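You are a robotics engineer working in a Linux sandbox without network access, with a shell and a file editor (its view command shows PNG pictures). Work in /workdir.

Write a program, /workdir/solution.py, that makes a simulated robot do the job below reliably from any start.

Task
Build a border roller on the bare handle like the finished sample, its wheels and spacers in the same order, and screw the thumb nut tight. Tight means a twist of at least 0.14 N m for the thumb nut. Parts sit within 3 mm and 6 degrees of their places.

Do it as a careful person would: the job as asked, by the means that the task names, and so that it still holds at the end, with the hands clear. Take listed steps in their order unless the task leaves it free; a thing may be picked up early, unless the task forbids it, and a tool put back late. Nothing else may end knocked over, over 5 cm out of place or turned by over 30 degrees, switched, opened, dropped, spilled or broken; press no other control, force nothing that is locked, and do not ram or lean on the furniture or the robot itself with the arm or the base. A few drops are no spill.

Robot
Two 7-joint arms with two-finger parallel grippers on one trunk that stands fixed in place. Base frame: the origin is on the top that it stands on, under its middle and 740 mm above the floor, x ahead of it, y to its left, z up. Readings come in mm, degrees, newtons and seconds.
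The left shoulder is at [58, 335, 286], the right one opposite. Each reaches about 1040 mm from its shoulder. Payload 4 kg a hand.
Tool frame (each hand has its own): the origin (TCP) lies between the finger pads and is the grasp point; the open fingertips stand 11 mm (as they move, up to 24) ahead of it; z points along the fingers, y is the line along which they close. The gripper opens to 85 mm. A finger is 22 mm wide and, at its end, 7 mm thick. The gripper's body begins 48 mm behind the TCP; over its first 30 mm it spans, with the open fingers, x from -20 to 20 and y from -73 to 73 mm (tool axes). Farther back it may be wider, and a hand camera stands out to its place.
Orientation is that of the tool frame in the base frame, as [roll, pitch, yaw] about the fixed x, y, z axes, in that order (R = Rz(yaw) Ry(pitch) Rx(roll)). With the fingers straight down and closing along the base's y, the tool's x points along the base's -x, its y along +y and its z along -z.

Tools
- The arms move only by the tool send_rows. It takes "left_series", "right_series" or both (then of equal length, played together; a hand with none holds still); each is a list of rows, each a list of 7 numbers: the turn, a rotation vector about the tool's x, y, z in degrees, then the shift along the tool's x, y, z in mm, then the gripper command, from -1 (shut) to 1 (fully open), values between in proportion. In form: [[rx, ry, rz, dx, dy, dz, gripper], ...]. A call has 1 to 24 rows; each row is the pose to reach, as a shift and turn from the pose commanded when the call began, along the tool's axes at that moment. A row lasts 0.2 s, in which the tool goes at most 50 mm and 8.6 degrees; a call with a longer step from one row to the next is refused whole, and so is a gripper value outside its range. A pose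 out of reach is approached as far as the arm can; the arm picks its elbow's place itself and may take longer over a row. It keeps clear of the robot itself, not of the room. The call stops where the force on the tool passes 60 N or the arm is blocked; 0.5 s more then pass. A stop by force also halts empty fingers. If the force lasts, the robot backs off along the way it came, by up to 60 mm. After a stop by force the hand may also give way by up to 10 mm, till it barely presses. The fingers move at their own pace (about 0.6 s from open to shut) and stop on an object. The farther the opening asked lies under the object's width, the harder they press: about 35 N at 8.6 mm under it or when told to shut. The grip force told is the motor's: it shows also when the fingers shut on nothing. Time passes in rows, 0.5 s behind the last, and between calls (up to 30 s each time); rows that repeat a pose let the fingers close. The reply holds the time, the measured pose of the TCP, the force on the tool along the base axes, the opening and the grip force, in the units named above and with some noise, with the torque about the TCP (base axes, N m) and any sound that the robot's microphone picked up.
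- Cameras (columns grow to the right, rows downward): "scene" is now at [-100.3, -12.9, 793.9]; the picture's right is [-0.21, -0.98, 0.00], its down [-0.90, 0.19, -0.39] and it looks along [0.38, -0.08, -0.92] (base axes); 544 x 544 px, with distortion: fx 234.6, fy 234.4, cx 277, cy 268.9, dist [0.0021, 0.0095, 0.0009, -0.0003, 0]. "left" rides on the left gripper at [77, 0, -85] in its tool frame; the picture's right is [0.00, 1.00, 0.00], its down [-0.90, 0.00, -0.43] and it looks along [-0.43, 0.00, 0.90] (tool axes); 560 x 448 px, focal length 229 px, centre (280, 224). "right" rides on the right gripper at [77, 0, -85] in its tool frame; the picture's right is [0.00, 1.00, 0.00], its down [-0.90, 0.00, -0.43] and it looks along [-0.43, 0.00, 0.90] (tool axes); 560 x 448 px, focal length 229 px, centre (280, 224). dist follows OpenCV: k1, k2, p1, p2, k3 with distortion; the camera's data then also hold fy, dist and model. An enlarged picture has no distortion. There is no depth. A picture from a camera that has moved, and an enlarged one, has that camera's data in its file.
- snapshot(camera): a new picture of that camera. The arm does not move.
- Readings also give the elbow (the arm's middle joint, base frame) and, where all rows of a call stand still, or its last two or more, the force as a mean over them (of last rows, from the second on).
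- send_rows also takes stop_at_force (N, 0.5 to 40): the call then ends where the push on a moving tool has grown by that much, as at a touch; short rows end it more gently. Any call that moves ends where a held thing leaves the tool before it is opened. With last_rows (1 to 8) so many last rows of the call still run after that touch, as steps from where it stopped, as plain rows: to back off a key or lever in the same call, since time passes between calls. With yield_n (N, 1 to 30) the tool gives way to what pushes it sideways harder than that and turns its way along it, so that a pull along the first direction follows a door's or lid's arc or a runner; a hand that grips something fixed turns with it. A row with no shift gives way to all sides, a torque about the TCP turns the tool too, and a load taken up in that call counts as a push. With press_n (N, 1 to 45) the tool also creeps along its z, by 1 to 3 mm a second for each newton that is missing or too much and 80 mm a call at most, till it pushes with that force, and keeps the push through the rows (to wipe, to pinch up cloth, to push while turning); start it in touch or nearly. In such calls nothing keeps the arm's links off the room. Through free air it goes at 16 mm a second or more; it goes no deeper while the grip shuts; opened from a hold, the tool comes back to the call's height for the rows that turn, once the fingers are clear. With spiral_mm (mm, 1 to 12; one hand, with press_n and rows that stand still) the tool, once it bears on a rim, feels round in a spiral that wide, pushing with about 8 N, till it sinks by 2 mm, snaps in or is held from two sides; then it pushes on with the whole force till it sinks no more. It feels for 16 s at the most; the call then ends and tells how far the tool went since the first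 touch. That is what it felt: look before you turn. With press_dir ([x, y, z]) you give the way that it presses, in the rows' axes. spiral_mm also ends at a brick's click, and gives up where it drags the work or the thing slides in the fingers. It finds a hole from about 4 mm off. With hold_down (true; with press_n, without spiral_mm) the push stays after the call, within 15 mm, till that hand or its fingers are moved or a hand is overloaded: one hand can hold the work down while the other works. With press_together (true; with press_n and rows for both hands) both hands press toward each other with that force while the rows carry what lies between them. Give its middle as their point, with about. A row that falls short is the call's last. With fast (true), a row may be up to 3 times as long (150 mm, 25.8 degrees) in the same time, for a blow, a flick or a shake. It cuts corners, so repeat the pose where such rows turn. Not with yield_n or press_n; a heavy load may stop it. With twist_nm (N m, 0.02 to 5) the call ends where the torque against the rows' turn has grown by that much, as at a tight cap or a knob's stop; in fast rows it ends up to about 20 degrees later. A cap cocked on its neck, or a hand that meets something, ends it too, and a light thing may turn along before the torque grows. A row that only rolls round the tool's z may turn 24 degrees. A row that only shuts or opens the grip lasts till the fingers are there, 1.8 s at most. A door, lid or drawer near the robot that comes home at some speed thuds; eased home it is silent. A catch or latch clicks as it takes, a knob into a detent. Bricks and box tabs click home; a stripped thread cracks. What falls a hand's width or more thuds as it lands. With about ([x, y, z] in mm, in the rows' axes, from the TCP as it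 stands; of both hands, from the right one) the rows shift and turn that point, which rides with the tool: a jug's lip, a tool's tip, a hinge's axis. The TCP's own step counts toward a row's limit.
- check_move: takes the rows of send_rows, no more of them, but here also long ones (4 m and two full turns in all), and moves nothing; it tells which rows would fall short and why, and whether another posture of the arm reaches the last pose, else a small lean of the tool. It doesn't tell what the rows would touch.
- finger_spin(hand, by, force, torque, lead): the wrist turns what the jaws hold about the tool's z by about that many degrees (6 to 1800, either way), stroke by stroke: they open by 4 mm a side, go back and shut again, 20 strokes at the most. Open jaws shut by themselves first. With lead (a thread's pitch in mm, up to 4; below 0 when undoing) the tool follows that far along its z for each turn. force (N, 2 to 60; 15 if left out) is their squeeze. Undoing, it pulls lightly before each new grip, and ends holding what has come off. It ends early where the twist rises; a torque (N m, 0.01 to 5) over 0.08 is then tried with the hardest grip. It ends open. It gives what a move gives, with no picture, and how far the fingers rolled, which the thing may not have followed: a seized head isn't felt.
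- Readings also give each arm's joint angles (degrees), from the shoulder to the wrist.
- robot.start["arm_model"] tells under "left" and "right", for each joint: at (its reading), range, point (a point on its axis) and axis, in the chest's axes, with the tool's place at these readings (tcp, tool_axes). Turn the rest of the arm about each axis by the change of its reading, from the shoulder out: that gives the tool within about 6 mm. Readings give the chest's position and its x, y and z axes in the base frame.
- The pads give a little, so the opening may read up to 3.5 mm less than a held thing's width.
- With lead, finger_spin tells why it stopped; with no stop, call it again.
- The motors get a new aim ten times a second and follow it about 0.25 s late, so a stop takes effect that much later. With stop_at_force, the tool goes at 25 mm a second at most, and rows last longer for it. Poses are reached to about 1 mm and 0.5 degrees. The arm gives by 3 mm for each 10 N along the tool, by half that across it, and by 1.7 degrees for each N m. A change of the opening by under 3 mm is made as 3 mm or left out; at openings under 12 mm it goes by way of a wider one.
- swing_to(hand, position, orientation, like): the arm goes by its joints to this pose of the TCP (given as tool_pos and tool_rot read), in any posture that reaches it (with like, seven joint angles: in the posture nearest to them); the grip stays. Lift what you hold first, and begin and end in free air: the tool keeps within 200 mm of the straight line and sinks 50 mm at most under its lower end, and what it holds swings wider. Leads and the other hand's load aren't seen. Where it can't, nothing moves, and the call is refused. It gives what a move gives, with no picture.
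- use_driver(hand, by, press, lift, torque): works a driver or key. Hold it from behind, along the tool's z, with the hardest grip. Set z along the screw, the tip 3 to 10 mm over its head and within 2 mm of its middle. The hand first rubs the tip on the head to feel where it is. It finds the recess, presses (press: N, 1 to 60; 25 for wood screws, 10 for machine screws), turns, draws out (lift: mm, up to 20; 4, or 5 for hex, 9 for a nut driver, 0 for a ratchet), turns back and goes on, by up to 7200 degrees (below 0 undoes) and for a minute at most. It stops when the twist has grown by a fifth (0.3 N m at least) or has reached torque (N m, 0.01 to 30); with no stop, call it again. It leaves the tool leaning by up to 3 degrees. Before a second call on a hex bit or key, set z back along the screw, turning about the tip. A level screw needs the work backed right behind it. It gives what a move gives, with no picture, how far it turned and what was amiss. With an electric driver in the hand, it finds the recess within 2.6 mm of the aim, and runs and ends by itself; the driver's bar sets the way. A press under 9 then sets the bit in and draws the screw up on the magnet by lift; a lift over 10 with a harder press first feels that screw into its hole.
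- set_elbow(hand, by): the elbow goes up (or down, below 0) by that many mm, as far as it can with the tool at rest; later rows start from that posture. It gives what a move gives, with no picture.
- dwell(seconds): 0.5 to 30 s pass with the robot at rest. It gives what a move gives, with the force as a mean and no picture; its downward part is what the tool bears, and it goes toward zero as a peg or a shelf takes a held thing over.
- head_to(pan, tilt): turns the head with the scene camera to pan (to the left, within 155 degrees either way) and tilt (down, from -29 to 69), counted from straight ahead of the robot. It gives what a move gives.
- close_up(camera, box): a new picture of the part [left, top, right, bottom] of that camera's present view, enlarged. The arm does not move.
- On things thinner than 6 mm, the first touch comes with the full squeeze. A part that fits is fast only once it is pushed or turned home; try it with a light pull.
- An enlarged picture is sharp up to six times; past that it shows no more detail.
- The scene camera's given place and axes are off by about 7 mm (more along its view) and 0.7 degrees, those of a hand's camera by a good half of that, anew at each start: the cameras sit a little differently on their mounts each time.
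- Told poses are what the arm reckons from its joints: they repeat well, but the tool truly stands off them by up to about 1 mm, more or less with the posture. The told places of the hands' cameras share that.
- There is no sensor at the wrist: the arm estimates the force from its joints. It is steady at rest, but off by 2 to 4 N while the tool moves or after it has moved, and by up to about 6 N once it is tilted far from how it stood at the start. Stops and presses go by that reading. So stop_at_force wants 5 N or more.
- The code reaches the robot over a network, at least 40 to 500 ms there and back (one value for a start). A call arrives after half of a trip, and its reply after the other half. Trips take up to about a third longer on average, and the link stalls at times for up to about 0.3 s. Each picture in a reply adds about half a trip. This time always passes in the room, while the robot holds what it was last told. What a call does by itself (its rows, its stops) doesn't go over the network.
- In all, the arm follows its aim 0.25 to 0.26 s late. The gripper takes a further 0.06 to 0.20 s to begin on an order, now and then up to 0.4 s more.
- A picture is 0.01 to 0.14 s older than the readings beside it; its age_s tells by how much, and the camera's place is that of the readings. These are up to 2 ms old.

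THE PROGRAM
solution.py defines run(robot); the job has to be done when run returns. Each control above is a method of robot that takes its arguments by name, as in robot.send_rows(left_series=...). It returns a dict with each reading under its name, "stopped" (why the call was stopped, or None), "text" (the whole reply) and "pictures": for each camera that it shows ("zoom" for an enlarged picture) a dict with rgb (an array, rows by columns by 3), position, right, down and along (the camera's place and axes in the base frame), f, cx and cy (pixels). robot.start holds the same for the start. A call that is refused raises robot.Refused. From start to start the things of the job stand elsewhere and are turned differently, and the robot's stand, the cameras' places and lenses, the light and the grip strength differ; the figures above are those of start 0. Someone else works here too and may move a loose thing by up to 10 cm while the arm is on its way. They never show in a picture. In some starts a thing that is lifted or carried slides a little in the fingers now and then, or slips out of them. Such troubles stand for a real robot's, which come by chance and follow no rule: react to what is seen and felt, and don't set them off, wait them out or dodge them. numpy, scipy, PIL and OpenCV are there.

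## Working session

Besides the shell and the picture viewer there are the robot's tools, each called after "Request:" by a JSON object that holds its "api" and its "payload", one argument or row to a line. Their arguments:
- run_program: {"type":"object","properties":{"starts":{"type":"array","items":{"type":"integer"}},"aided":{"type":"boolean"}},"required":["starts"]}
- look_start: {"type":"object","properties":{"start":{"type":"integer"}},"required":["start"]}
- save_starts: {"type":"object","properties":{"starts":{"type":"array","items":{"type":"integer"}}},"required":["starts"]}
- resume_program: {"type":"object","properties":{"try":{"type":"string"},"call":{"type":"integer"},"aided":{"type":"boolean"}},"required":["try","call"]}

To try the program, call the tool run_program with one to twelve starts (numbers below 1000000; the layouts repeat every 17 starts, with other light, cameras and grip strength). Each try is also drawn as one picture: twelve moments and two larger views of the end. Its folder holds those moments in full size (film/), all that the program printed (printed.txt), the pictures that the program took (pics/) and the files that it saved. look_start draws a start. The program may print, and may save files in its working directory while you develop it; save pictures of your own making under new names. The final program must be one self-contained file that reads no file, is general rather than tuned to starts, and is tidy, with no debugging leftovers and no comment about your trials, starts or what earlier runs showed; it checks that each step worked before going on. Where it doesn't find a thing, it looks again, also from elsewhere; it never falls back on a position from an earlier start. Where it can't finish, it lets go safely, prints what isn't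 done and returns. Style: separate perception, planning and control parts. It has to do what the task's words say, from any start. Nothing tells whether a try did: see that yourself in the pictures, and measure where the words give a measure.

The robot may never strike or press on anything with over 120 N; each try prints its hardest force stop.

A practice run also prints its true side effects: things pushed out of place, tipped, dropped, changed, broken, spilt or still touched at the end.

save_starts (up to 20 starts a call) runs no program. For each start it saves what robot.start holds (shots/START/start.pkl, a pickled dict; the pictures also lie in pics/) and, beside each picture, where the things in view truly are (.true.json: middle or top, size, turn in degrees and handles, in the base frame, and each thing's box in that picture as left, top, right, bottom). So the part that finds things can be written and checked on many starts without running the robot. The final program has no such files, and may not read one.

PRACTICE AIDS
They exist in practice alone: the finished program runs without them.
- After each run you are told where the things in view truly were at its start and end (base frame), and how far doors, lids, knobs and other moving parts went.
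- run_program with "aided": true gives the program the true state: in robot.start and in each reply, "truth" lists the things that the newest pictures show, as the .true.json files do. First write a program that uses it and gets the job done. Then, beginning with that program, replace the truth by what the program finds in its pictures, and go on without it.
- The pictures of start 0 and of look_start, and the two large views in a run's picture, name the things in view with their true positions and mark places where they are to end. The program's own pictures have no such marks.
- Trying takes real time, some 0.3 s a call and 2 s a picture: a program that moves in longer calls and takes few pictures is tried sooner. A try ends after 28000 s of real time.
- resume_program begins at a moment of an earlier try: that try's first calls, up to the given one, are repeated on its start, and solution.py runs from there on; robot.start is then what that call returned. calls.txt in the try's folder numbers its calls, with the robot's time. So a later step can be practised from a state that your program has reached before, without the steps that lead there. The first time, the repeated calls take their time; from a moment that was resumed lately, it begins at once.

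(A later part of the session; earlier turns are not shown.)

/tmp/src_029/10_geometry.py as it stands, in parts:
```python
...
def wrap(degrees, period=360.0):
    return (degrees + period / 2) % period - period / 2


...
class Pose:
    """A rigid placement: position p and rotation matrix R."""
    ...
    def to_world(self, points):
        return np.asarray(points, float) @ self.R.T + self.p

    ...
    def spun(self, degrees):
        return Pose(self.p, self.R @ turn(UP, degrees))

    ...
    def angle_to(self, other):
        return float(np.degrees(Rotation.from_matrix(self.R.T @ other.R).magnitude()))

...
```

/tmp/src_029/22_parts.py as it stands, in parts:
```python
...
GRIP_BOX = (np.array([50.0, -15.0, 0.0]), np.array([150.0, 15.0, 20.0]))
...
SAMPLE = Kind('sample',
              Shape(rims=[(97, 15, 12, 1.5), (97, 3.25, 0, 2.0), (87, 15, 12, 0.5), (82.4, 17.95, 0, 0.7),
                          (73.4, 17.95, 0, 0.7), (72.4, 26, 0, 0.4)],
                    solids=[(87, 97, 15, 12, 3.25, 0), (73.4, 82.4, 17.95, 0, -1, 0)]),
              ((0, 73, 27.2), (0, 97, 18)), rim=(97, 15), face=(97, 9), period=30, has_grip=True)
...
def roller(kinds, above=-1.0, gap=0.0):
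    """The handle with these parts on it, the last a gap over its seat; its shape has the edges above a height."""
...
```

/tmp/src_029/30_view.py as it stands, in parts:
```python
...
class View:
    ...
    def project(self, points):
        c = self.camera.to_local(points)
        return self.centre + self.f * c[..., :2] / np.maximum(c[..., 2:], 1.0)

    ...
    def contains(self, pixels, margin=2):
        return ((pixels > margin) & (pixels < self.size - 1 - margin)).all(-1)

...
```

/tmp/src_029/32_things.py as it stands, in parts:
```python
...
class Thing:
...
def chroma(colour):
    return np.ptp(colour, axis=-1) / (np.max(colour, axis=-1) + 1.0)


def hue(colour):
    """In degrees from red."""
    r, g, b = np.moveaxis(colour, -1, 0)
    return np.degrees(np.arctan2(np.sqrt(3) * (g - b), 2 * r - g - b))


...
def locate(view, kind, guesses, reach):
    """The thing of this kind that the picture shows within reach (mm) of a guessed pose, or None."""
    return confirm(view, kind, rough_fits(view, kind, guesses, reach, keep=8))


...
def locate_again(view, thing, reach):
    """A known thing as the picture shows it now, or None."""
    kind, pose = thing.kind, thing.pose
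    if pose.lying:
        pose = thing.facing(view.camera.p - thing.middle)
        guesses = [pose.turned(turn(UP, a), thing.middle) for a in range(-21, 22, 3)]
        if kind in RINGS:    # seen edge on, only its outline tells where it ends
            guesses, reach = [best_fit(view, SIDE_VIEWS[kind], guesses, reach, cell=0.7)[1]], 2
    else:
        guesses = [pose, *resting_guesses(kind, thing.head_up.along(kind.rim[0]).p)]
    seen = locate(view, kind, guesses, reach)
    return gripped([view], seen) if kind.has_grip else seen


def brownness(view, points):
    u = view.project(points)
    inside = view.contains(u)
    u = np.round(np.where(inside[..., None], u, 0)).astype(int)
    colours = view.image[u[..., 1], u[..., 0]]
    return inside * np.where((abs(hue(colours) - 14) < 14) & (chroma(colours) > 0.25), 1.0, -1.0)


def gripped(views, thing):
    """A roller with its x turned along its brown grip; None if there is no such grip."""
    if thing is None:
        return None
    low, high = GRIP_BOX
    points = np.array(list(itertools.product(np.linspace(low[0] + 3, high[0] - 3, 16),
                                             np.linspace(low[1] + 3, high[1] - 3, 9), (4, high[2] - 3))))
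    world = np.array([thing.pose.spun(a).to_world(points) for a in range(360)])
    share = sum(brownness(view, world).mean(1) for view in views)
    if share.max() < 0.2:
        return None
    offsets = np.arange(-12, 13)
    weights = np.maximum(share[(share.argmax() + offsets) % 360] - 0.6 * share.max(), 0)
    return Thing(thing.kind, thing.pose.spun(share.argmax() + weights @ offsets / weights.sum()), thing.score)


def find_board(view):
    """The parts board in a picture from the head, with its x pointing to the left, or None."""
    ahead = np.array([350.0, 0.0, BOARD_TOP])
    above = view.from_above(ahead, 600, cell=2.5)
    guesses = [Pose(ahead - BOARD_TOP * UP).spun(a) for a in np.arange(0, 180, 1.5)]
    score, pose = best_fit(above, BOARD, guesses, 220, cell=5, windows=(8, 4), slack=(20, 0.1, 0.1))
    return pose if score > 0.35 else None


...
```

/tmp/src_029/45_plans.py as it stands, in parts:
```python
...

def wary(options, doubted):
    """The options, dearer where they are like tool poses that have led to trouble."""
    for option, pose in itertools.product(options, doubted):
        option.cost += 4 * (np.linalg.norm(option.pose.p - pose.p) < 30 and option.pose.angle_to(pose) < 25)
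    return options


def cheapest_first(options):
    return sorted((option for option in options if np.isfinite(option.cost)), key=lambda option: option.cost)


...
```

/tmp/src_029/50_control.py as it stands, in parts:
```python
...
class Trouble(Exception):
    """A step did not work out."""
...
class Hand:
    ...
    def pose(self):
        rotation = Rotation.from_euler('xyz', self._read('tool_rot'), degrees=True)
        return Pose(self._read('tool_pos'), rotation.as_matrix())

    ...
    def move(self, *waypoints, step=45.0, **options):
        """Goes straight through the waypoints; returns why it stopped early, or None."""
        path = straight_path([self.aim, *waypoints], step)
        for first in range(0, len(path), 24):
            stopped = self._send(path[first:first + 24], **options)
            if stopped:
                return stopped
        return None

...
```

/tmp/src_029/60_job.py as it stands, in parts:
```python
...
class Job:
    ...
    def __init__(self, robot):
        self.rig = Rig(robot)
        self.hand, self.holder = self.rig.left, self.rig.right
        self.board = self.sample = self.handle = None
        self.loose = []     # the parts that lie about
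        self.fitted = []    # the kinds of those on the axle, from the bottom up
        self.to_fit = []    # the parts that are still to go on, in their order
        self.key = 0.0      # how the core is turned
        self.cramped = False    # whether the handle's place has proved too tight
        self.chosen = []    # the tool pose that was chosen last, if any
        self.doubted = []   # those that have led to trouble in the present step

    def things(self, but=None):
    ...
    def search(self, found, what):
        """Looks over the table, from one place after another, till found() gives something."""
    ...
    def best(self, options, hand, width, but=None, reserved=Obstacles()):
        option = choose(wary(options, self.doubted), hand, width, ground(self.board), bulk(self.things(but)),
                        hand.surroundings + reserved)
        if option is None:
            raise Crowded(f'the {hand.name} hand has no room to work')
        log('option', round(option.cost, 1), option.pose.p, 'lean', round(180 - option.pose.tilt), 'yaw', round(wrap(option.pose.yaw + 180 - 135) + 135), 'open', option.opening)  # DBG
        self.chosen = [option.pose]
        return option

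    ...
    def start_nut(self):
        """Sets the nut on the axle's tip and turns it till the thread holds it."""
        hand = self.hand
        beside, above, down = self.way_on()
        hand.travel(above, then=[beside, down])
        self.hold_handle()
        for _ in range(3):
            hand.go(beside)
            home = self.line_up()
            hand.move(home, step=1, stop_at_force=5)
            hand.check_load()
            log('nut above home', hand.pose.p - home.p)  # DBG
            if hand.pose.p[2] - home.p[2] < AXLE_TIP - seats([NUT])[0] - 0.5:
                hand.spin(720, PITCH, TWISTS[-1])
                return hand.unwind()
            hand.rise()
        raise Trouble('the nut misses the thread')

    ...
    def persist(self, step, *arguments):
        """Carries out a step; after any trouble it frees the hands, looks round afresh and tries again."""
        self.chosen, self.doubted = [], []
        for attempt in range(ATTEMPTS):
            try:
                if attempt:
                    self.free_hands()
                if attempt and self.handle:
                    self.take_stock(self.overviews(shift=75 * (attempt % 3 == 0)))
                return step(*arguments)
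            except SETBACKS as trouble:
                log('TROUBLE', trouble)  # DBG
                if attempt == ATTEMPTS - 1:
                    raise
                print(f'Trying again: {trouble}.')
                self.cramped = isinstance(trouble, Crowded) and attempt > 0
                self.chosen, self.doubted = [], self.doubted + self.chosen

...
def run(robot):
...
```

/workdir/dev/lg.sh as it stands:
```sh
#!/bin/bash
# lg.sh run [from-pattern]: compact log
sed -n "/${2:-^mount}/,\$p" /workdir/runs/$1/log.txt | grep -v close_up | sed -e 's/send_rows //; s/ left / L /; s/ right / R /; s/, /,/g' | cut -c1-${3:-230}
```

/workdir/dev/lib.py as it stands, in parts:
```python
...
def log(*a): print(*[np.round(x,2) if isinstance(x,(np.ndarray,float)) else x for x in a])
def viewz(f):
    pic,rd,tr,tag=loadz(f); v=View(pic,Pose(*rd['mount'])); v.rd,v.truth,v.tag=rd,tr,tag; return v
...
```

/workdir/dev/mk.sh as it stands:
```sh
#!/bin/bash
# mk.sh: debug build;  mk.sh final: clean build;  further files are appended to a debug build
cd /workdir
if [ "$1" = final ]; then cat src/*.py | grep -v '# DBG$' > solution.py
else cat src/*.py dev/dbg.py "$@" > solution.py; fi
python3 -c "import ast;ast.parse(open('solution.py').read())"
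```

View /workdir/dev/m.png

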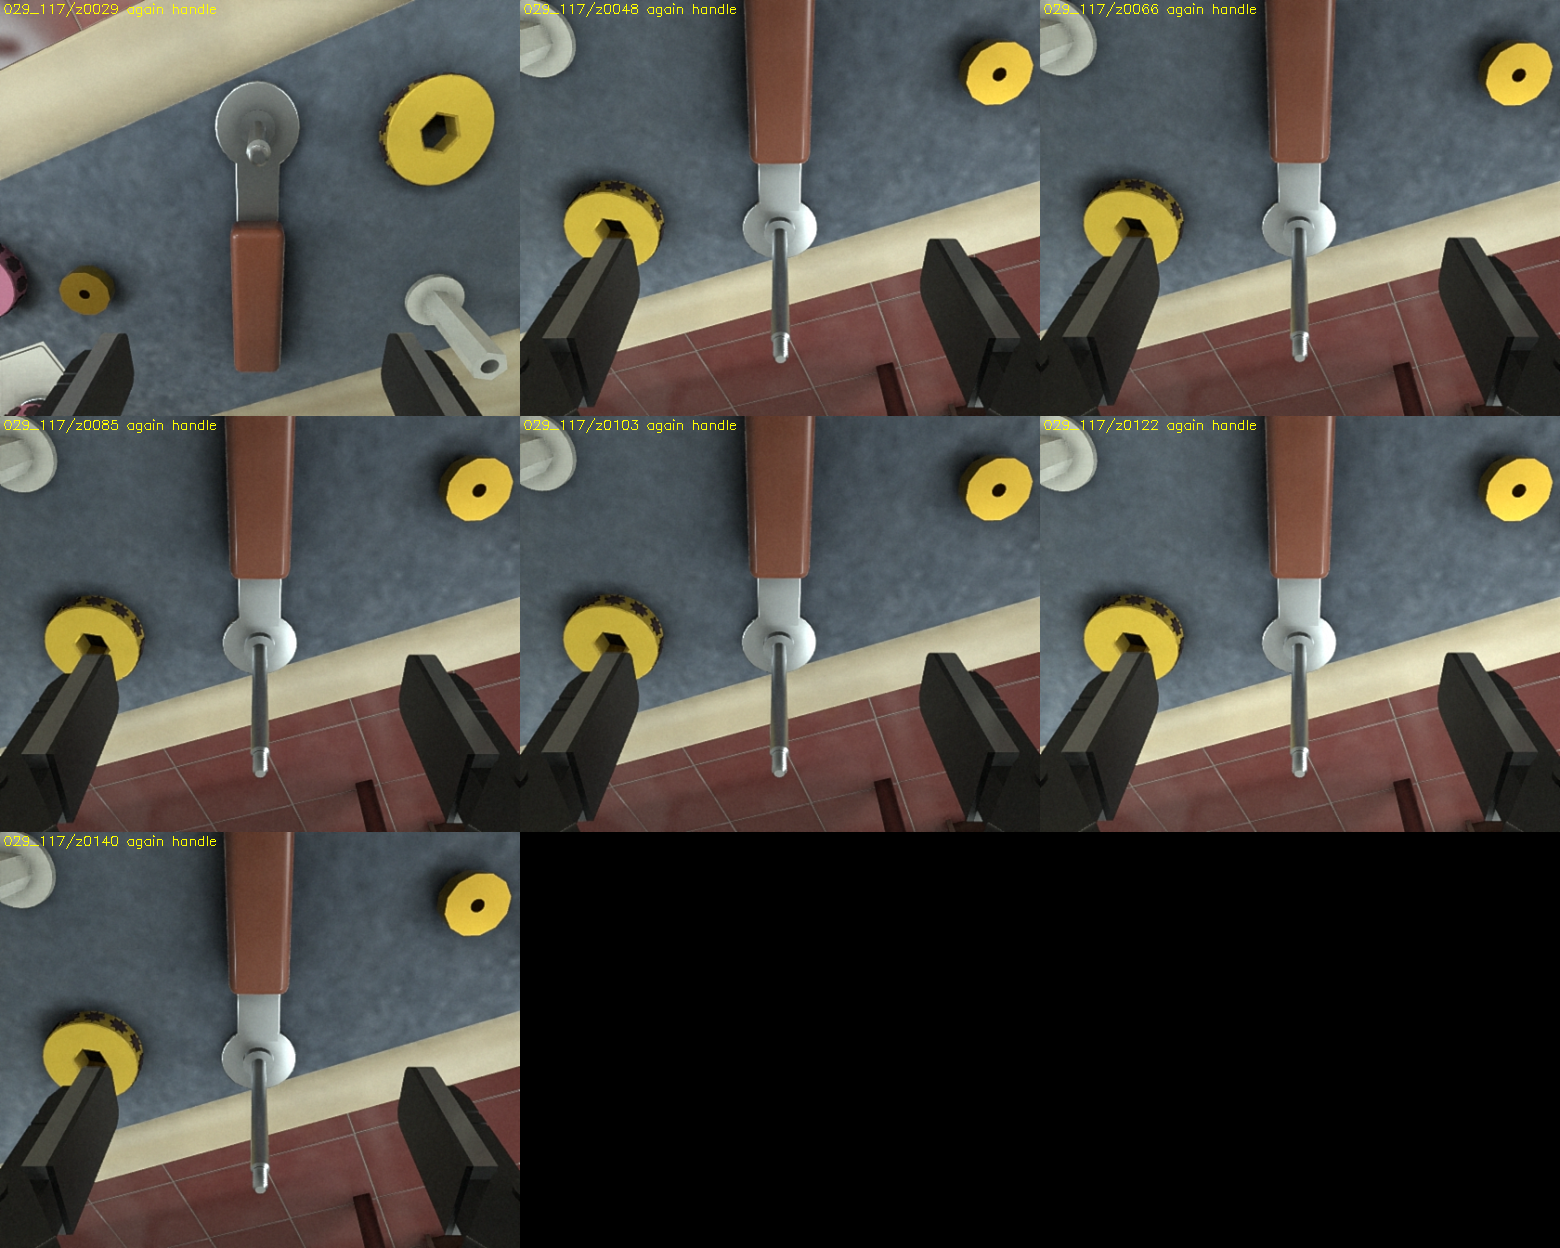

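```bash
cd /workdir && python3 - <<'E'
p='src/32_things.py'; s=open(p).read()
old=s[s.index("def brownness("):s.index("def find_board(")]
new='''def brownness(view, points):
    """1 where the picture is brown at a point, -1 where it is not, and 0 where it does not show the point."""
    u = view.project(points)
    inside = view.contains(u)
    u = np.round(np.where(inside[..., None], u, 0)).astype(int)
    colours = view.image[u[..., 1], u[..., 0]]
    return inside * np.where((abs(hue(colours) - 14) < 14) & (chroma(colours) > 0.25), 1.0, -1.0)


def gripped(views, thing):
    """A roller with its x turned along its grip, a brown bar between flanks that are not; None if there is none."""
    if thing is None:
        return None
    low, high = GRIP_BOX
    poses = [thing.pose.spun(a) for a in range(360)]

    def brown(across, height):
        points = list(itertools.product(np.linspace(low[0] + 3, high[0] - 3, 16), across, [height]))
        world = np.array([pose.to_world(points) for pose in poses])
        return sum(brownness(view, world).mean(1) for view in views)

    bar = np.mean([brown(np.linspace(low[1] + 3, high[1] - 3, 9), z) for z in (4, high[2] - 3)], 0)
    flanks = [np.min([brown([side * 24, side * 28], z) for z in (0, high[2])], 0) for side in (-1, 1)]
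    share = np.minimum(bar, (bar - np.max(flanks, 0)) / 2)
    if share.max() < 0.2:
        return None
    offsets = np.arange(-12, 13)
    weights = np.maximum(bar[(share.argmax() + offsets) % 360] - 0.6 * bar[share.argmax()], 0)
    return Thing(thing.kind, thing.pose.spun(share.argmax() + weights @ offsets / weights.sum()), thing.score)


'''
open('/tmp/old_gripped.py','w').write(old.replace('def gripped','def gripped_old').replace('def brownness','def _b'))
s=s.replace(old,new)
s=s.replace("""    seen = locate(view, kind, guesses, reach)
    return gripped([view], seen) if kind.has_grip else seen
""","""    seen = locate(view, kind, guesses, reach)
    if kind.has_grip:
        seen = gripped([view], seen)
        return seen if seen and abs(wrap(seen.pose.yaw - pose.yaw)) < 30 else None
    return seen
""")
open(p,'w').write(s)
E
cat > /tmp/g1.py <<'E'
exec(open('/workdir/dev/lib.py').read()); exec(open('/tmp/old_gripped.py').read())
import re,multiprocessing as mp
def one(run):
    out=[]
    txt=open(f'{run}/log.txt').read()
    for i,p,t,y in re.findall(r'# (\d+) close_up left again handle\nagain handle \([\d.]+, array\(\[(.*?)\]\), ([\d.]+), (-?[\d.]+)\)',txt):
        if float(t)>2: continue
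        v=viewz(f'{run}/z{int(i):04d}.pkl'); th=Thing(roller([]),Pose(eval(p)))
        a,b=gripped_old([v],th),gripped([v],th)
        out.append((run[5:],i,a and round(a.pose.yaw,1),b and round(b.pose.yaw,1)))
    m=re.search(r'stock \n(.*?)\n(?!   )',txt,re.S)
    if m:
        ids=re.findall(r'# (\d+) close_up left survey',txt)[:5]
        vs=[viewz(f'{run}/z{int(i):04d}.pkl') for i in ids]
        last=viewz(sorted(glob.glob(f'{run}/z*.pkl'))[-1])
        for v in vs: v.camera=v.told@Pose(*last.rd['mount'])
        for n,p,t,y in re.findall(r'   (sample|handle) [\d.]+ \[(.*?)\] t(\d+) y(-?\d+)',m.group(0)):
            p=np.array(p.split(),float); th=Thing(SAMPLE,Pose([p[0],p[1],8]))
            a,b=gripped_old(vs,th),gripped(vs,th)
            out.append((run[5:],n,a and round(a.pose.yaw,1),b and round(b.pose.yaw,1)))
    return out
with mp.Pool(2) as p: R=sum(p.map(one,sorted(glob.glob('runs/02[2-9]_*'))),[])
print(len(R))
for r in R:
    if r[2] is None or r[3] is None or abs(wrap(r[2]-r[3]))>0.3: print(r)
E
time python3 /tmp/g1.py
```

```text
151
('029_start117', '48', -43.5, 114.9)
('029_start117', '66', -43.3, 115.0)
('029_start117', '85', -42.7, 114.9)
('029_start117', '103', -43.5, 115.0)
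('029_start117', '122', -43.9, 114.9)
('029_start117', '140', -42.1, 114.9)
real	0m20.762s
user	0m34.805s
sys	0m1.095s
```

```bash
cd /workdir && cat dev/drop.py dev/q.py; grep -l "handle slipped" runs/*/printed.txt runs/*/log.txt 2>/dev/null | sed 's/\/[a-z]*.txt//' | sort -u; grep -h "slipped out" runs/02[69]_*/printed.txt | sort | uniq -c; grep -B3 -A3 -h "slipped out" runs/0[0-2]*/log.txt | grep -i -B3 "handle slipped" | cut -c1-200 | head -60
```

```text
# practice only: lets loads fall, to try the recovery
import random as _rnd
_R=_rnd.Random(); _DROPS={}
_send0=Hand._send
def _dsend(self,poses,**o):
    if self.load is not None and self.opening==0 and self.width>5:
        k=self.load.kind.name
        if not hasattr(_R,'s'): _R.s=1; _R.seed(int(abs(self.rig.robot.start['left_tool_pos'][0])*10)+SEED)
        if len(poses)>=2 and self.miss(poses[-1])>8 and _DROPS.get(k,0)<QUOTA.get(k,0) and _R.random()<CHANCE:
            _DROPS[k]=_DROPS.get(k,0)+1
            n=_R.randrange(1,len(poses)+1)
            steps=[self.aim.inverse()@p for p in poses]
            w=2*(self.load.kind.width+8)/85-1
            rows=[[*Rotation.from_matrix(s.R).as_rotvec(degrees=True),*s.p,-1 if i<n-1 else w] for i,s in enumerate(steps)][:n+2]
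            rows+=[rows[-1]]*(3 if len(rows)<21 else 0)
            log('DROP',k,poses[n-1].p)
            self.rig.call('send_rows',left_series=np.array(rows).tolist(),**o); self.aim=self.pose
            self.rig.call('send_rows',left_series=[[0,0,0,0,0,20*0,-1]]*3)
            return 'stopped: dropped'
    return _send0(self,poses,**o)
Hand._send=_dsend
SEED=7; CHANCE=0.35; QUOTA={'core':1,'wheel':2,'spacer':2,'end collar':1,'thumb nut':2,'handle':1}
runs/022_start16
runs/022_start19
runs/022_start22
runs/027_start13
runs/027_start15
runs/027_start20
runs/029_start117
      3 Trying again: the core slipped out of the fingers.
      1 Trying again: the handle slipped out of the fingers.
DROP handle [345.23 103.21 150.37]
# 36 81.2 send_rows left  [341.9, 101.1, 150.2] [179.9, 0.3, -6.2] F [0.5, 0.0, 0.8] T [-0.04, -0.15, -0.16] w 38.4 0.0 q [10, 25, -39, 114, 20, 48, -54] heard: thud
# 37 83.0 send_rows left  [341.9, 101.1, 150.1] [179.9, 0.3, -6.2] F [0.5, 0.0, 0.8] T [-0.03, -0.14, -0.15] w 0.0 19.0 q [10, 25, -39, 114, 20, 48, -54] 
TROUBLE the handle slipped out of the fingers
--
DROP handle [334.95 110.3  150.  ]
# 35 80.9 send_rows left  [333.8, 108.6, 150.1] [179.8, -0.4, -46.4] F [-0.8, 1.2, 0.9] T [0.09, -0.08, 0.01] w 38.0 0.0 q [32, 19, -9, 118, 4, 44, 4] heard: thud
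# 36 82.6 send_rows left  [333.8, 108.6, 150.0] [179.8, -0.4, -46.4] F [-0.8, 1.3, 0.9] T [0.08, -0.07, 0.01] w 0.0 28.8 q [32, 19, -9, 118, 4, 44, 4] 
TROUBLE the handle slipped out of the fingers
--
DROP handle [265.38  74.41 150.24]
# 37 77.7 send_rows left  [268.5, 71.1, 150.2] [179.8, 0.0, -139.2] F [0.6, 0.0, 2.0] T [0.01, 0.17, 0.14] w 38.4 0.0 q [18, 22, -42, 119, 20, 46, 66] heard: thud
# 38 79.3 send_rows left  [268.5, 71.1, 150.2] [179.7, 0.0, -139.2] F [0.6, 0.1, 2.1] T [-0.01, 0.17, 0.15] w 0.0 18.3 q [18, 22, -42, 119, 20, 46, 66] 
TROUBLE the handle slipped out of the fingers
--
DROP handle [331.12  91.36  58.67]
# 36 84.8 send_rows left  [331.4, 91.4, 58.6] [-179.8, -0.2, 14.9] F [-1.2, -0.6, -1.3] T [0.1, -0.17, 0.11] w 38.4 0.0 q [34, 32, -10, 121, 11, 28, -67] heard: thud
# 37 86.4 send_rows left  [331.5, 91.4, 58.7] [-179.8, -0.2, 14.9] F [-1.2, -0.6, -1.3] T [0.12, -0.18, 0.11] w 0.0 26.4 q [34, 32, -10, 121, 11, 28, -67] 
TROUBLE the handle slipped out of the fingers
--
DROP handle [347.11  53.48 150.02]
# 35 85.9 send_rows left  [345.5, 56.8, 150.1] [179.8, 0.1, 47.9] F [0.9, -0.3, 0.7] T [0.08, 0.23, -0.15] w 38.3 0.0 q [53, 23, 13, 110, -7, 47, -84] heard: thud
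# 36 87.6 send_rows left  [345.5, 56.8, 150.0] [179.8, 0.1, 47.9] F [1.1, -0.4, 0.7] T [0.09, 0.25, -0.14] w 0.0 26.5 q [53, 23, 13, 110, -7, 47, -84] 
TROUBLE the handle slipped out of the fingers
--
DROP handle [282.69  85.34  45.66]
# 34 75.5 send_rows left  [282.2, 85.5, 66.2] [179.9, -0.1, -140.9] F [1.4, -0.1, -0.7] T [-0.45, 0.26, -0.22] w 38.4 0.1 q [33, 29, -19, 126, 20, 28, 73] 
# 35 77.2 send_rows left  [282.2, 85.5, 66.2] [179.9, -0.1, -140.9] F [1.4, -0.1, -0.8] T [-0.44, 0.26, -0.22] w 0.0 23.7 q [33, 29, -19, 126, 20, 28, 73] 
TROUBLE the handle slipped out of the fingers
--
# 32 82.5 send_rows left {'stop_at_force': 7.0} [356.3, 25.6, 33.3] [-179.9, 0.1, -65.9] F [0.5, 0.5, -0.1] T [-0.04, 0.04, 0.08] w 48.3 0.0 q [27, 43, -28, 110, 33, 36, -10] 
# 33 84.5 send_rows left  [356.0, 26.2, 33.8] [-179.9, 0.1, -66.3] F [0.7, 0.9, 0.4] T [-0.12, 0.14, 0.03] w 29.9 35.8 q [27, 43, -28, 110, 33, 36, -10] 
# 34 86.2 send_rows left  [356.4, 25.8, 65.8] [-179.9, 0.1, -66.3] F [0.6, -0.1, 0.3] T [0.09, 0.1, 0.05] w 0.0 28.4 q [25, 40, -31, 108, 30, 40, -7] stopped in row 2 (left hand): the held thing left 
TROUBLE the handle slipped out of the fingers
```

```bash
cd /workdir && python3 - <<'E'
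p='src/50_control.py'; s=open(p).read()
s=s.replace("""            if stopped:
                raise Trouble(f'the {self.name} hand was {stopped}')
""","""            if stopped and (self.load or 'left the tool' not in stopped):    # one loss may be told twice
                raise Trouble(f'the {self.name} hand was {stopped}')
""")
open(p,'w').write(s)
p='src/45_plans.py'; s=open(p).read()
old=s[s.index("def wary("):s.index("def cheapest_first(")]
new='''def wary(options, doubted):
    """The options, dearer for each group of doubted tool poses that has one like theirs."""
    for option, poses in itertools.product(options, doubted):
        option.cost += 4 * any(np.linalg.norm(option.pose.p - pose.p) < 30 and option.pose.angle_to(pose) < 25
                               for pose in poses)
    return options


'''
s=s.replace(old,new); open(p,'w').write(s)
p='src/60_job.py'; s=open(p).read()
s=s.replace("""        self.chosen = []    # the tool pose that was chosen last, if any
        self.doubted = []   # those that have led to trouble in the present step
""","""        self.chosen = []    # the tool poses chosen in the present attempt
        self.doubted = []   # the last of those, for each attempt at the present step that has failed
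""")
s=s.replace("        self.chosen = [option.pose]\n","        self.chosen.append(option.pose)\n")
s=s.replace("self.chosen, self.doubted = [], self.doubted + self.chosen","self.chosen, self.doubted = [], [*self.doubted, self.chosen[-2:]]")
open(p,'w').write(s)
E
grep -n "chosen\|doubted" src/*.py; for r in runs/029_*; do echo $r $(grep -c TROUBLE $r/log.txt) $(grep -E "^nut above|^short" $r/log.txt | tr -d '\n' | sed 's/short//g; s/nut above home/ N/g' | cut -c1-120) $(grep -o "twist.*" $r/log.txt | cut -c1-40| tail -1); done
```

```text
src/45_plans.py:143:def wary(options, doubted):
src/45_plans.py:144:    """The options, dearer for each group of doubted tool poses that has one like theirs."""
src/45_plans.py:145:    for option, poses in itertools.product(options, doubted):
src/60_job.py:36:        self.chosen = []    # the tool poses chosen in the present attempt
src/60_job.py:37:        self.doubted = []   # the last of those, for each attempt at the present step that has failed
src/60_job.py:170:        option = choose(wary(options, self.doubted), hand, width, ground(self.board), bulk(self.things(but)),
src/60_job.py:175:        self.chosen.append(option.pose)
src/60_job.py:508:        self.chosen, self.doubted = [], []
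src/60_job.py:522:                self.chosen, self.doubted = [], [*self.doubted, self.chosen[-2:]]
runs/029_start114 1 0.18 -0.55 0.26 0.1 -0.5 0.36 -0.24 N [ 0.11 -0.46 5.88] twist at the wrist rose to the torque as
runs/029_start115 1 0.56 0.03 -0.19 -0.62 -0.24 0.3 -0.05 N [-0.15 -0.28 6.63] twist at the wrist rose to the torque as
runs/029_start116 0 0.54 50.89 -0.61 0.02 -0.27 -0.29 -0.54 -0.11 N [ 0.92 -0.24 6.45] twist at the wrist rose to the torque as
runs/029_start117 8
runs/029_start118 0 0.42 -0.25 -0.03 -0.39 -0.23 0.35 0.19 N [-0.02 0.06 5.76] twist at the wrist rose to the torque as
runs/029_start119 0 0.15 0.26 -0.01 36.39 36.29 36.29 -0.71 0.28 -0.08 0.07 N [-0.1 -0.25 6.44] twist at the wrist rose to the torque as
runs/029_start120 0 -0.1 0.01 -0.3 -0.09 -0.53 -0.64 -0.25 N [ 0.13 -0.61 6.92] twist at the wrist rose to the torque as
runs/029_start121 0 0.53 -0.24 -0.41 -0.2 0.25 -0.66 -0.14 N [-0.55 -0.14 6.3 ] twist at the wrist rose to the torque as
runs/029_start122 0 1.28 0.63 -0.56 0.5 -0.35 -0.52 -0.77 N [-0.02 0.35 6.9 ] twist at the wrist rose to the torque as
runs/029_start123 1 0.32 -0.64 -0.0 -0.79 0.2 -0.29 0.23 N [ 0.04 -0.36 5.39] twist at the wrist rose to the torque as
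runs/029_start124 1 0.34 0.46 0.25 36.48 -0.12 0.05 -0.34 0.24 N [0.17 0.08 6.8 ] twist at the wrist rose to the torque as
runs/029_start125 1 0.32 -0.14 0.47 0.36 0.8 -0.43 0.59 N [0. 0.09 6.02] twist at the wrist rose to the torque as
```

```bash
cd /workdir && for r in 029_start119 029_start116 029_start124; do echo == $r; dev/lg.sh $r '^board' 210 | grep -B9 -A7 -E "^short (36|50)\." | grep -v "^--" | awk '!s[$0]++' | head -34; done
```

```text
== 029_start119
# 115 235.1 L {'stop_at_force': 7.0} [168.0,-164.1,31.8] [-179.9,0.3,26.4] F [-2.9,-2.2,0.4] T [0.31,-0.27,0.15] w 71.2 0.1 q [72,46,-8,93,8,41,-110] 
# 116 237.0 L  [168.5,-163.7,32.1] [-179.8,0.3,26.2] F [1.0,-0.2,-0.3] T [0.05,0.07,0.0] w 51.6 31.6 q [72,46,-8,93,8,41,-110] 
# 117 238.3 L  [169.3,-164.0,63.9] [-179.8,0.4,26.2] F [-1.2,-0.9,-0.9] T [0.01,-0.14,-0.18] w 51.6 31.8 q [72,43,-8,92,8,45,-110] 
option 0.1 [336.13  23.19  67.87] lean 0 yaw 215 open 69
# 118 241.0 L  [297.2,-4.2,139.5] [-179.8,0.4,35.1] F [-1.0,-1.0,-2.0] T [0.05,-0.14,0.02] w 51.6 32.0 q [50,26,-6,108,3,47,-92] 
spindle [0.66] [336.65  23.13  92.99] 0.49 20.2
held 0.82 [-0.69  1.32 23.71] [ -0.32  -0.87 -57.29] was [ 0.16  0.41 24.09] [ -0.3  -0.2 -57.3]
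# 121 244.3 L  [337.4,24.5,127.7] [-179.3,0.2,35.5] F [-0.4,-0.7,0.4] T [-0.13,0.05,0.1] w 51.6 31.4 q [43,28,-6,107,4,46,-87] 
# 122 247.4 L {'stop_at_force': 7.0} [337.0,24.0,103.9] [-179.3,0.2,35.5] F [-1.8,-0.6,1.4] T [0.02,-0.27,0.15] w 51.6 31.7 q [43,30,-6,109,4,42,-87] stopped in row 11 (left hand): the force on the tool changed
short 36.39
# 123 248.9 L {'stop_at_force': 7.0} [336.9,23.8,103.8] [-179.3,0.2,35.5] F [-1.0,0.1,-0.2] T [-0.03,-0.11,0.12] w 51.6 31.5 q [43,30,-6,109,4,42,-87] stopped in row 3 (left hand): the force on the tool changed
short 36.29
# 124 250.3 L {'stop_at_force': 7.0} [337.2,24.1,103.8] [-179.3,0.2,35.5] F [-0.5,0.4,-0.5] T [-0.14,-0.11,-0.09] w 51.6 32.0 q [43,30,-6,109,4,42,-87] stopped in row 3 (left hand): the force on the tool change
# 125 251.4 L  [336.9,24.5,109.1] [-179.4,0.2,35.5] F [-0.5,-1.4,-0.6] T [0.12,0.03,-0.23] w 51.6 32.1 q [43,30,-6,109,4,43,-87] 
# 126 271.6 L {'press_n': 8,'spiral_mm': 2,'press_dir': [0.0034906514152237326,0.011693368244810945,0.9999255374735606]} [336.7,23.7,66.8] [-179.1,0.2,34.7] F [0.4,3.2,8.6] T [0.01,-0.13,-0.06] w 51.6 32.6 q [4
short -0.71
# 127 273.7 L  [336.6,23.6,66.8] [-179.1,0.2,34.7] F [0.1,-1.2,1.1] T [-0.01,0.05,-0.09] w 69.6 0.2 q [45,34,-4,110,4,36,-86] 
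# 128 275.4 L  [335.5,22.1,130.4] [-179.2,0.2,35.2] F [-1.5,-1.2,-0.2] T [0.1,-0.23,-0.34] w 69.6 0.1 q [45,28,-4,107,2,46,-86] 
# 129 276.5 L  [336.9,23.5,133.2] [-179.1,0.2,34.9] F [-0.5,-0.8,0.6] T [0.02,0.08,-0.31] w 69.6 0.1 q [45,27,-4,107,2,47,-85] 
# 130 278.2 L  [336.7,23.3,145.1] [179.9,0.3,35.1] F [0.2,0.2,1.6] T [0.02,0.21,-0.19] w 85.2 0.1 q [44,26,-4,107,2,48,-85] 
== 029_start116
# 73 140.6 L {'stop_at_force': 7.0} [502.4,112.5,32.0] [180.0,-0.1,-45.1] F [-0.2,-0.6,1.9] T [-0.06,0.0,0.09] w 71.3 0.0 q [-6,62,-60,95,61,61,-28] 
# 74 142.3 L  [502.5,112.5,31.9] [180.0,-0.2,-45.1] F [-0.3,-0.6,1.9] T [-0.05,-0.05,0.08] w 51.3 38.3 q [-6,62,-60,95,61,61,-28] 
# 75 143.4 L  [501.8,113.0,64.1] [180.0,-0.2,-45.1] F [0.7,-0.4,-1.7] T [-0.06,0.11,0.08] w 51.3 39.1 q [-8,60,-63,94,58,64,-27] 
option 0.0 [391.68 107.35  52.95] lean 0 yaw 140 open 69
# 76 145.5 L  [355.0,138.6,140.4] [-180.0,0.2,-40.4] F [0.8,-0.2,1.1] T [-0.05,0.08,0.16] w 51.3 38.5 q [-15,42,-73,117,47,60,-42] 
spindle [0.73] [391.07 107.24  92.96] 0.2 19.6
held 0.77 [-0.05  0.76 24.35] [  0.11  -0.17 -57.3 ] was [-0.31  0.13 23.9 ] [  0.19  -0.   -57.3 ]
# 79 148.0 L  [391.1,106.9,128.0] [-179.8,0.0,-40.5] F [1.2,-0.3,-0.3] T [-0.09,0.28,0.03] w 51.3 38.7 q [-8,46,-68,109,49,61,-41] 
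# 80 150.9 L {'stop_at_force': 7.0} [391.8,107.1,103.8] [-179.8,0.0,-40.4] F [1.0,-0.2,0.2] T [0.12,0.19,0.19] w 51.3 38.6 q [-7,48,-66,111,53,59,-43] stopped in row 11 (left hand): the force on the tool change
short 50.89
# 81 155.0 L {'stop_at_force': 7.0} [391.6,107.9,52.3] [-179.8,0.0,-40.4] F [0.4,0.0,0.2] T [-0.1,0.07,0.18] w 51.3 39.0 q [-4,52,-59,113,59,52,-48] 
short -0.61
# 82 156.7 L  [391.7,108.0,52.5] [-179.8,0.0,-40.4] F [0.4,0.0,0.5] T [-0.09,0.07,0.19] w 69.1 0.2 q [-4,52,-59,113,59,52,-48] 
# 83 158.3 L  [390.9,108.3,133.5] [-179.8,-0.1,-40.4] F [0.5,-0.7,0.0] T [0.0,-0.07,0.05] w 69.1 0.2 q [-9,45,-69,109,49,62,-41] 
# 84 160.0 L  [391.0,107.2,144.8] [-179.8,-0.1,-40.4] F [0.6,0.1,-0.5] T [-0.16,0.04,0.08] w 85.3 0.0 q [-9,44,-70,108,48,63,-40] 
spindle [0.67,0.67,0.21] [391.57 107.23  92.97] 0.17 19.7
seat wheel (0.79,array([ 0.34, 0.36,-0.03]),0.3)
== 029_start124
# 133 275.4 L {'stop_at_force': 7.0} [214.2,-159.2,31.5] [179.9,-0.1,-137.8] F [2.1,0.7,0.5] T [-0.18,0.27,-0.01] w 71.3 0.1 q [59,49,-23,91,25,45,46] 
# 134 277.1 L  [214.3,-159.3,31.9] [-180.0,-0.1,-137.8] F [2.0,1.0,0.3] T [-0.23,0.25,-0.01] w 51.9 30.0 q [59,49,-23,91,25,45,46] 
# 135 278.3 L  [214.3,-159.6,63.5] [-180.0,-0.1,-137.7] F [2.6,-0.2,-1.4] T [-0.13,0.26,-0.12] w 51.9 29.5 q [58,46,-24,90,23,49,47] 
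option 0.2 [356.87  51.94  67.68] lean 0 yaw 68 open 69
# 136 281.4 L  [375.3,96.8,139.9] [-179.9,-0.2,-112.7] F [2.0,-2.6,-0.2] T [0.42,0.22,-0.08] w 51.9 29.9 q [20,26,-22,111,12,46,64] 
spindle [0.54] [356.68  51.83  93.02] 0.07 -21.1
held 0.79 [ 1.05 -0.25 23.2 ] [  0.11   0.21 -57.3 ] was [ 0.43 -0.06 23.88] [  0.11   0.01 -57.3 ]
# 139 284.1 L  [357.3,52.4,126.9] [179.9,0.1,-111.1] F [1.2,1.1,0.4] T [-0.25,0.17,-0.01] w 51.9 29.7 q [28,28,-21,109,14,45,55] 
# 140 287.1 L {'stop_at_force': 7.0} [357.7,51.9,103.5] [179.9,0.1,-111.0] F [0.9,0.8,2.3] T [-0.06,0.08,0.0] w 51.9 30.1 q [29,31,-20,110,15,42,54] stopped in row 11 (left hand): the force on the tool changed 
short 36.48
# 141 290.5 L {'stop_at_force': 7.0} [355.9,53.4,66.9] [180.0,-0.3,-111.0] F [2.1,-1.2,1.2] T [0.23,0.14,-0.06] w 51.9 30.4 q [30,35,-18,113,17,35,52] 
short -0.12
# 142 292.0 L  [355.7,53.4,66.9] [180.0,-0.3,-111.0] F [1.1,-0.8,1.3] T [0.23,0.15,-0.07] w 68.7 0.0 q [30,35,-18,113,17,35,52] 
# 143 293.6 L  [356.1,53.6,133.1] [-179.9,-0.3,-111.0] F [0.5,-1.4,-2.0] T [0.17,-0.14,-0.11] w 68.7 0.1 q [27,28,-22,109,14,46,55] 
# 144 295.1 L  [356.7,52.6,144.5] [-179.9,-0.3,-111.0] F [0.1,0.0,0.4] T [-0.09,-0.12,-0.08] w 84.8 0.0 q [27,27,-22,108,13,48,56] 
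spindle [0.53,0.53,0.15] [356.2   51.96  93.03] 0.23 -21.3
seat wheel (0.81,array([-0.33, 0.12,-0.52]),0.1)
```

```bash
cd /workdir && dev/mk.sh && cp -r src /tmp/src_030
```

```text
(no output)
```

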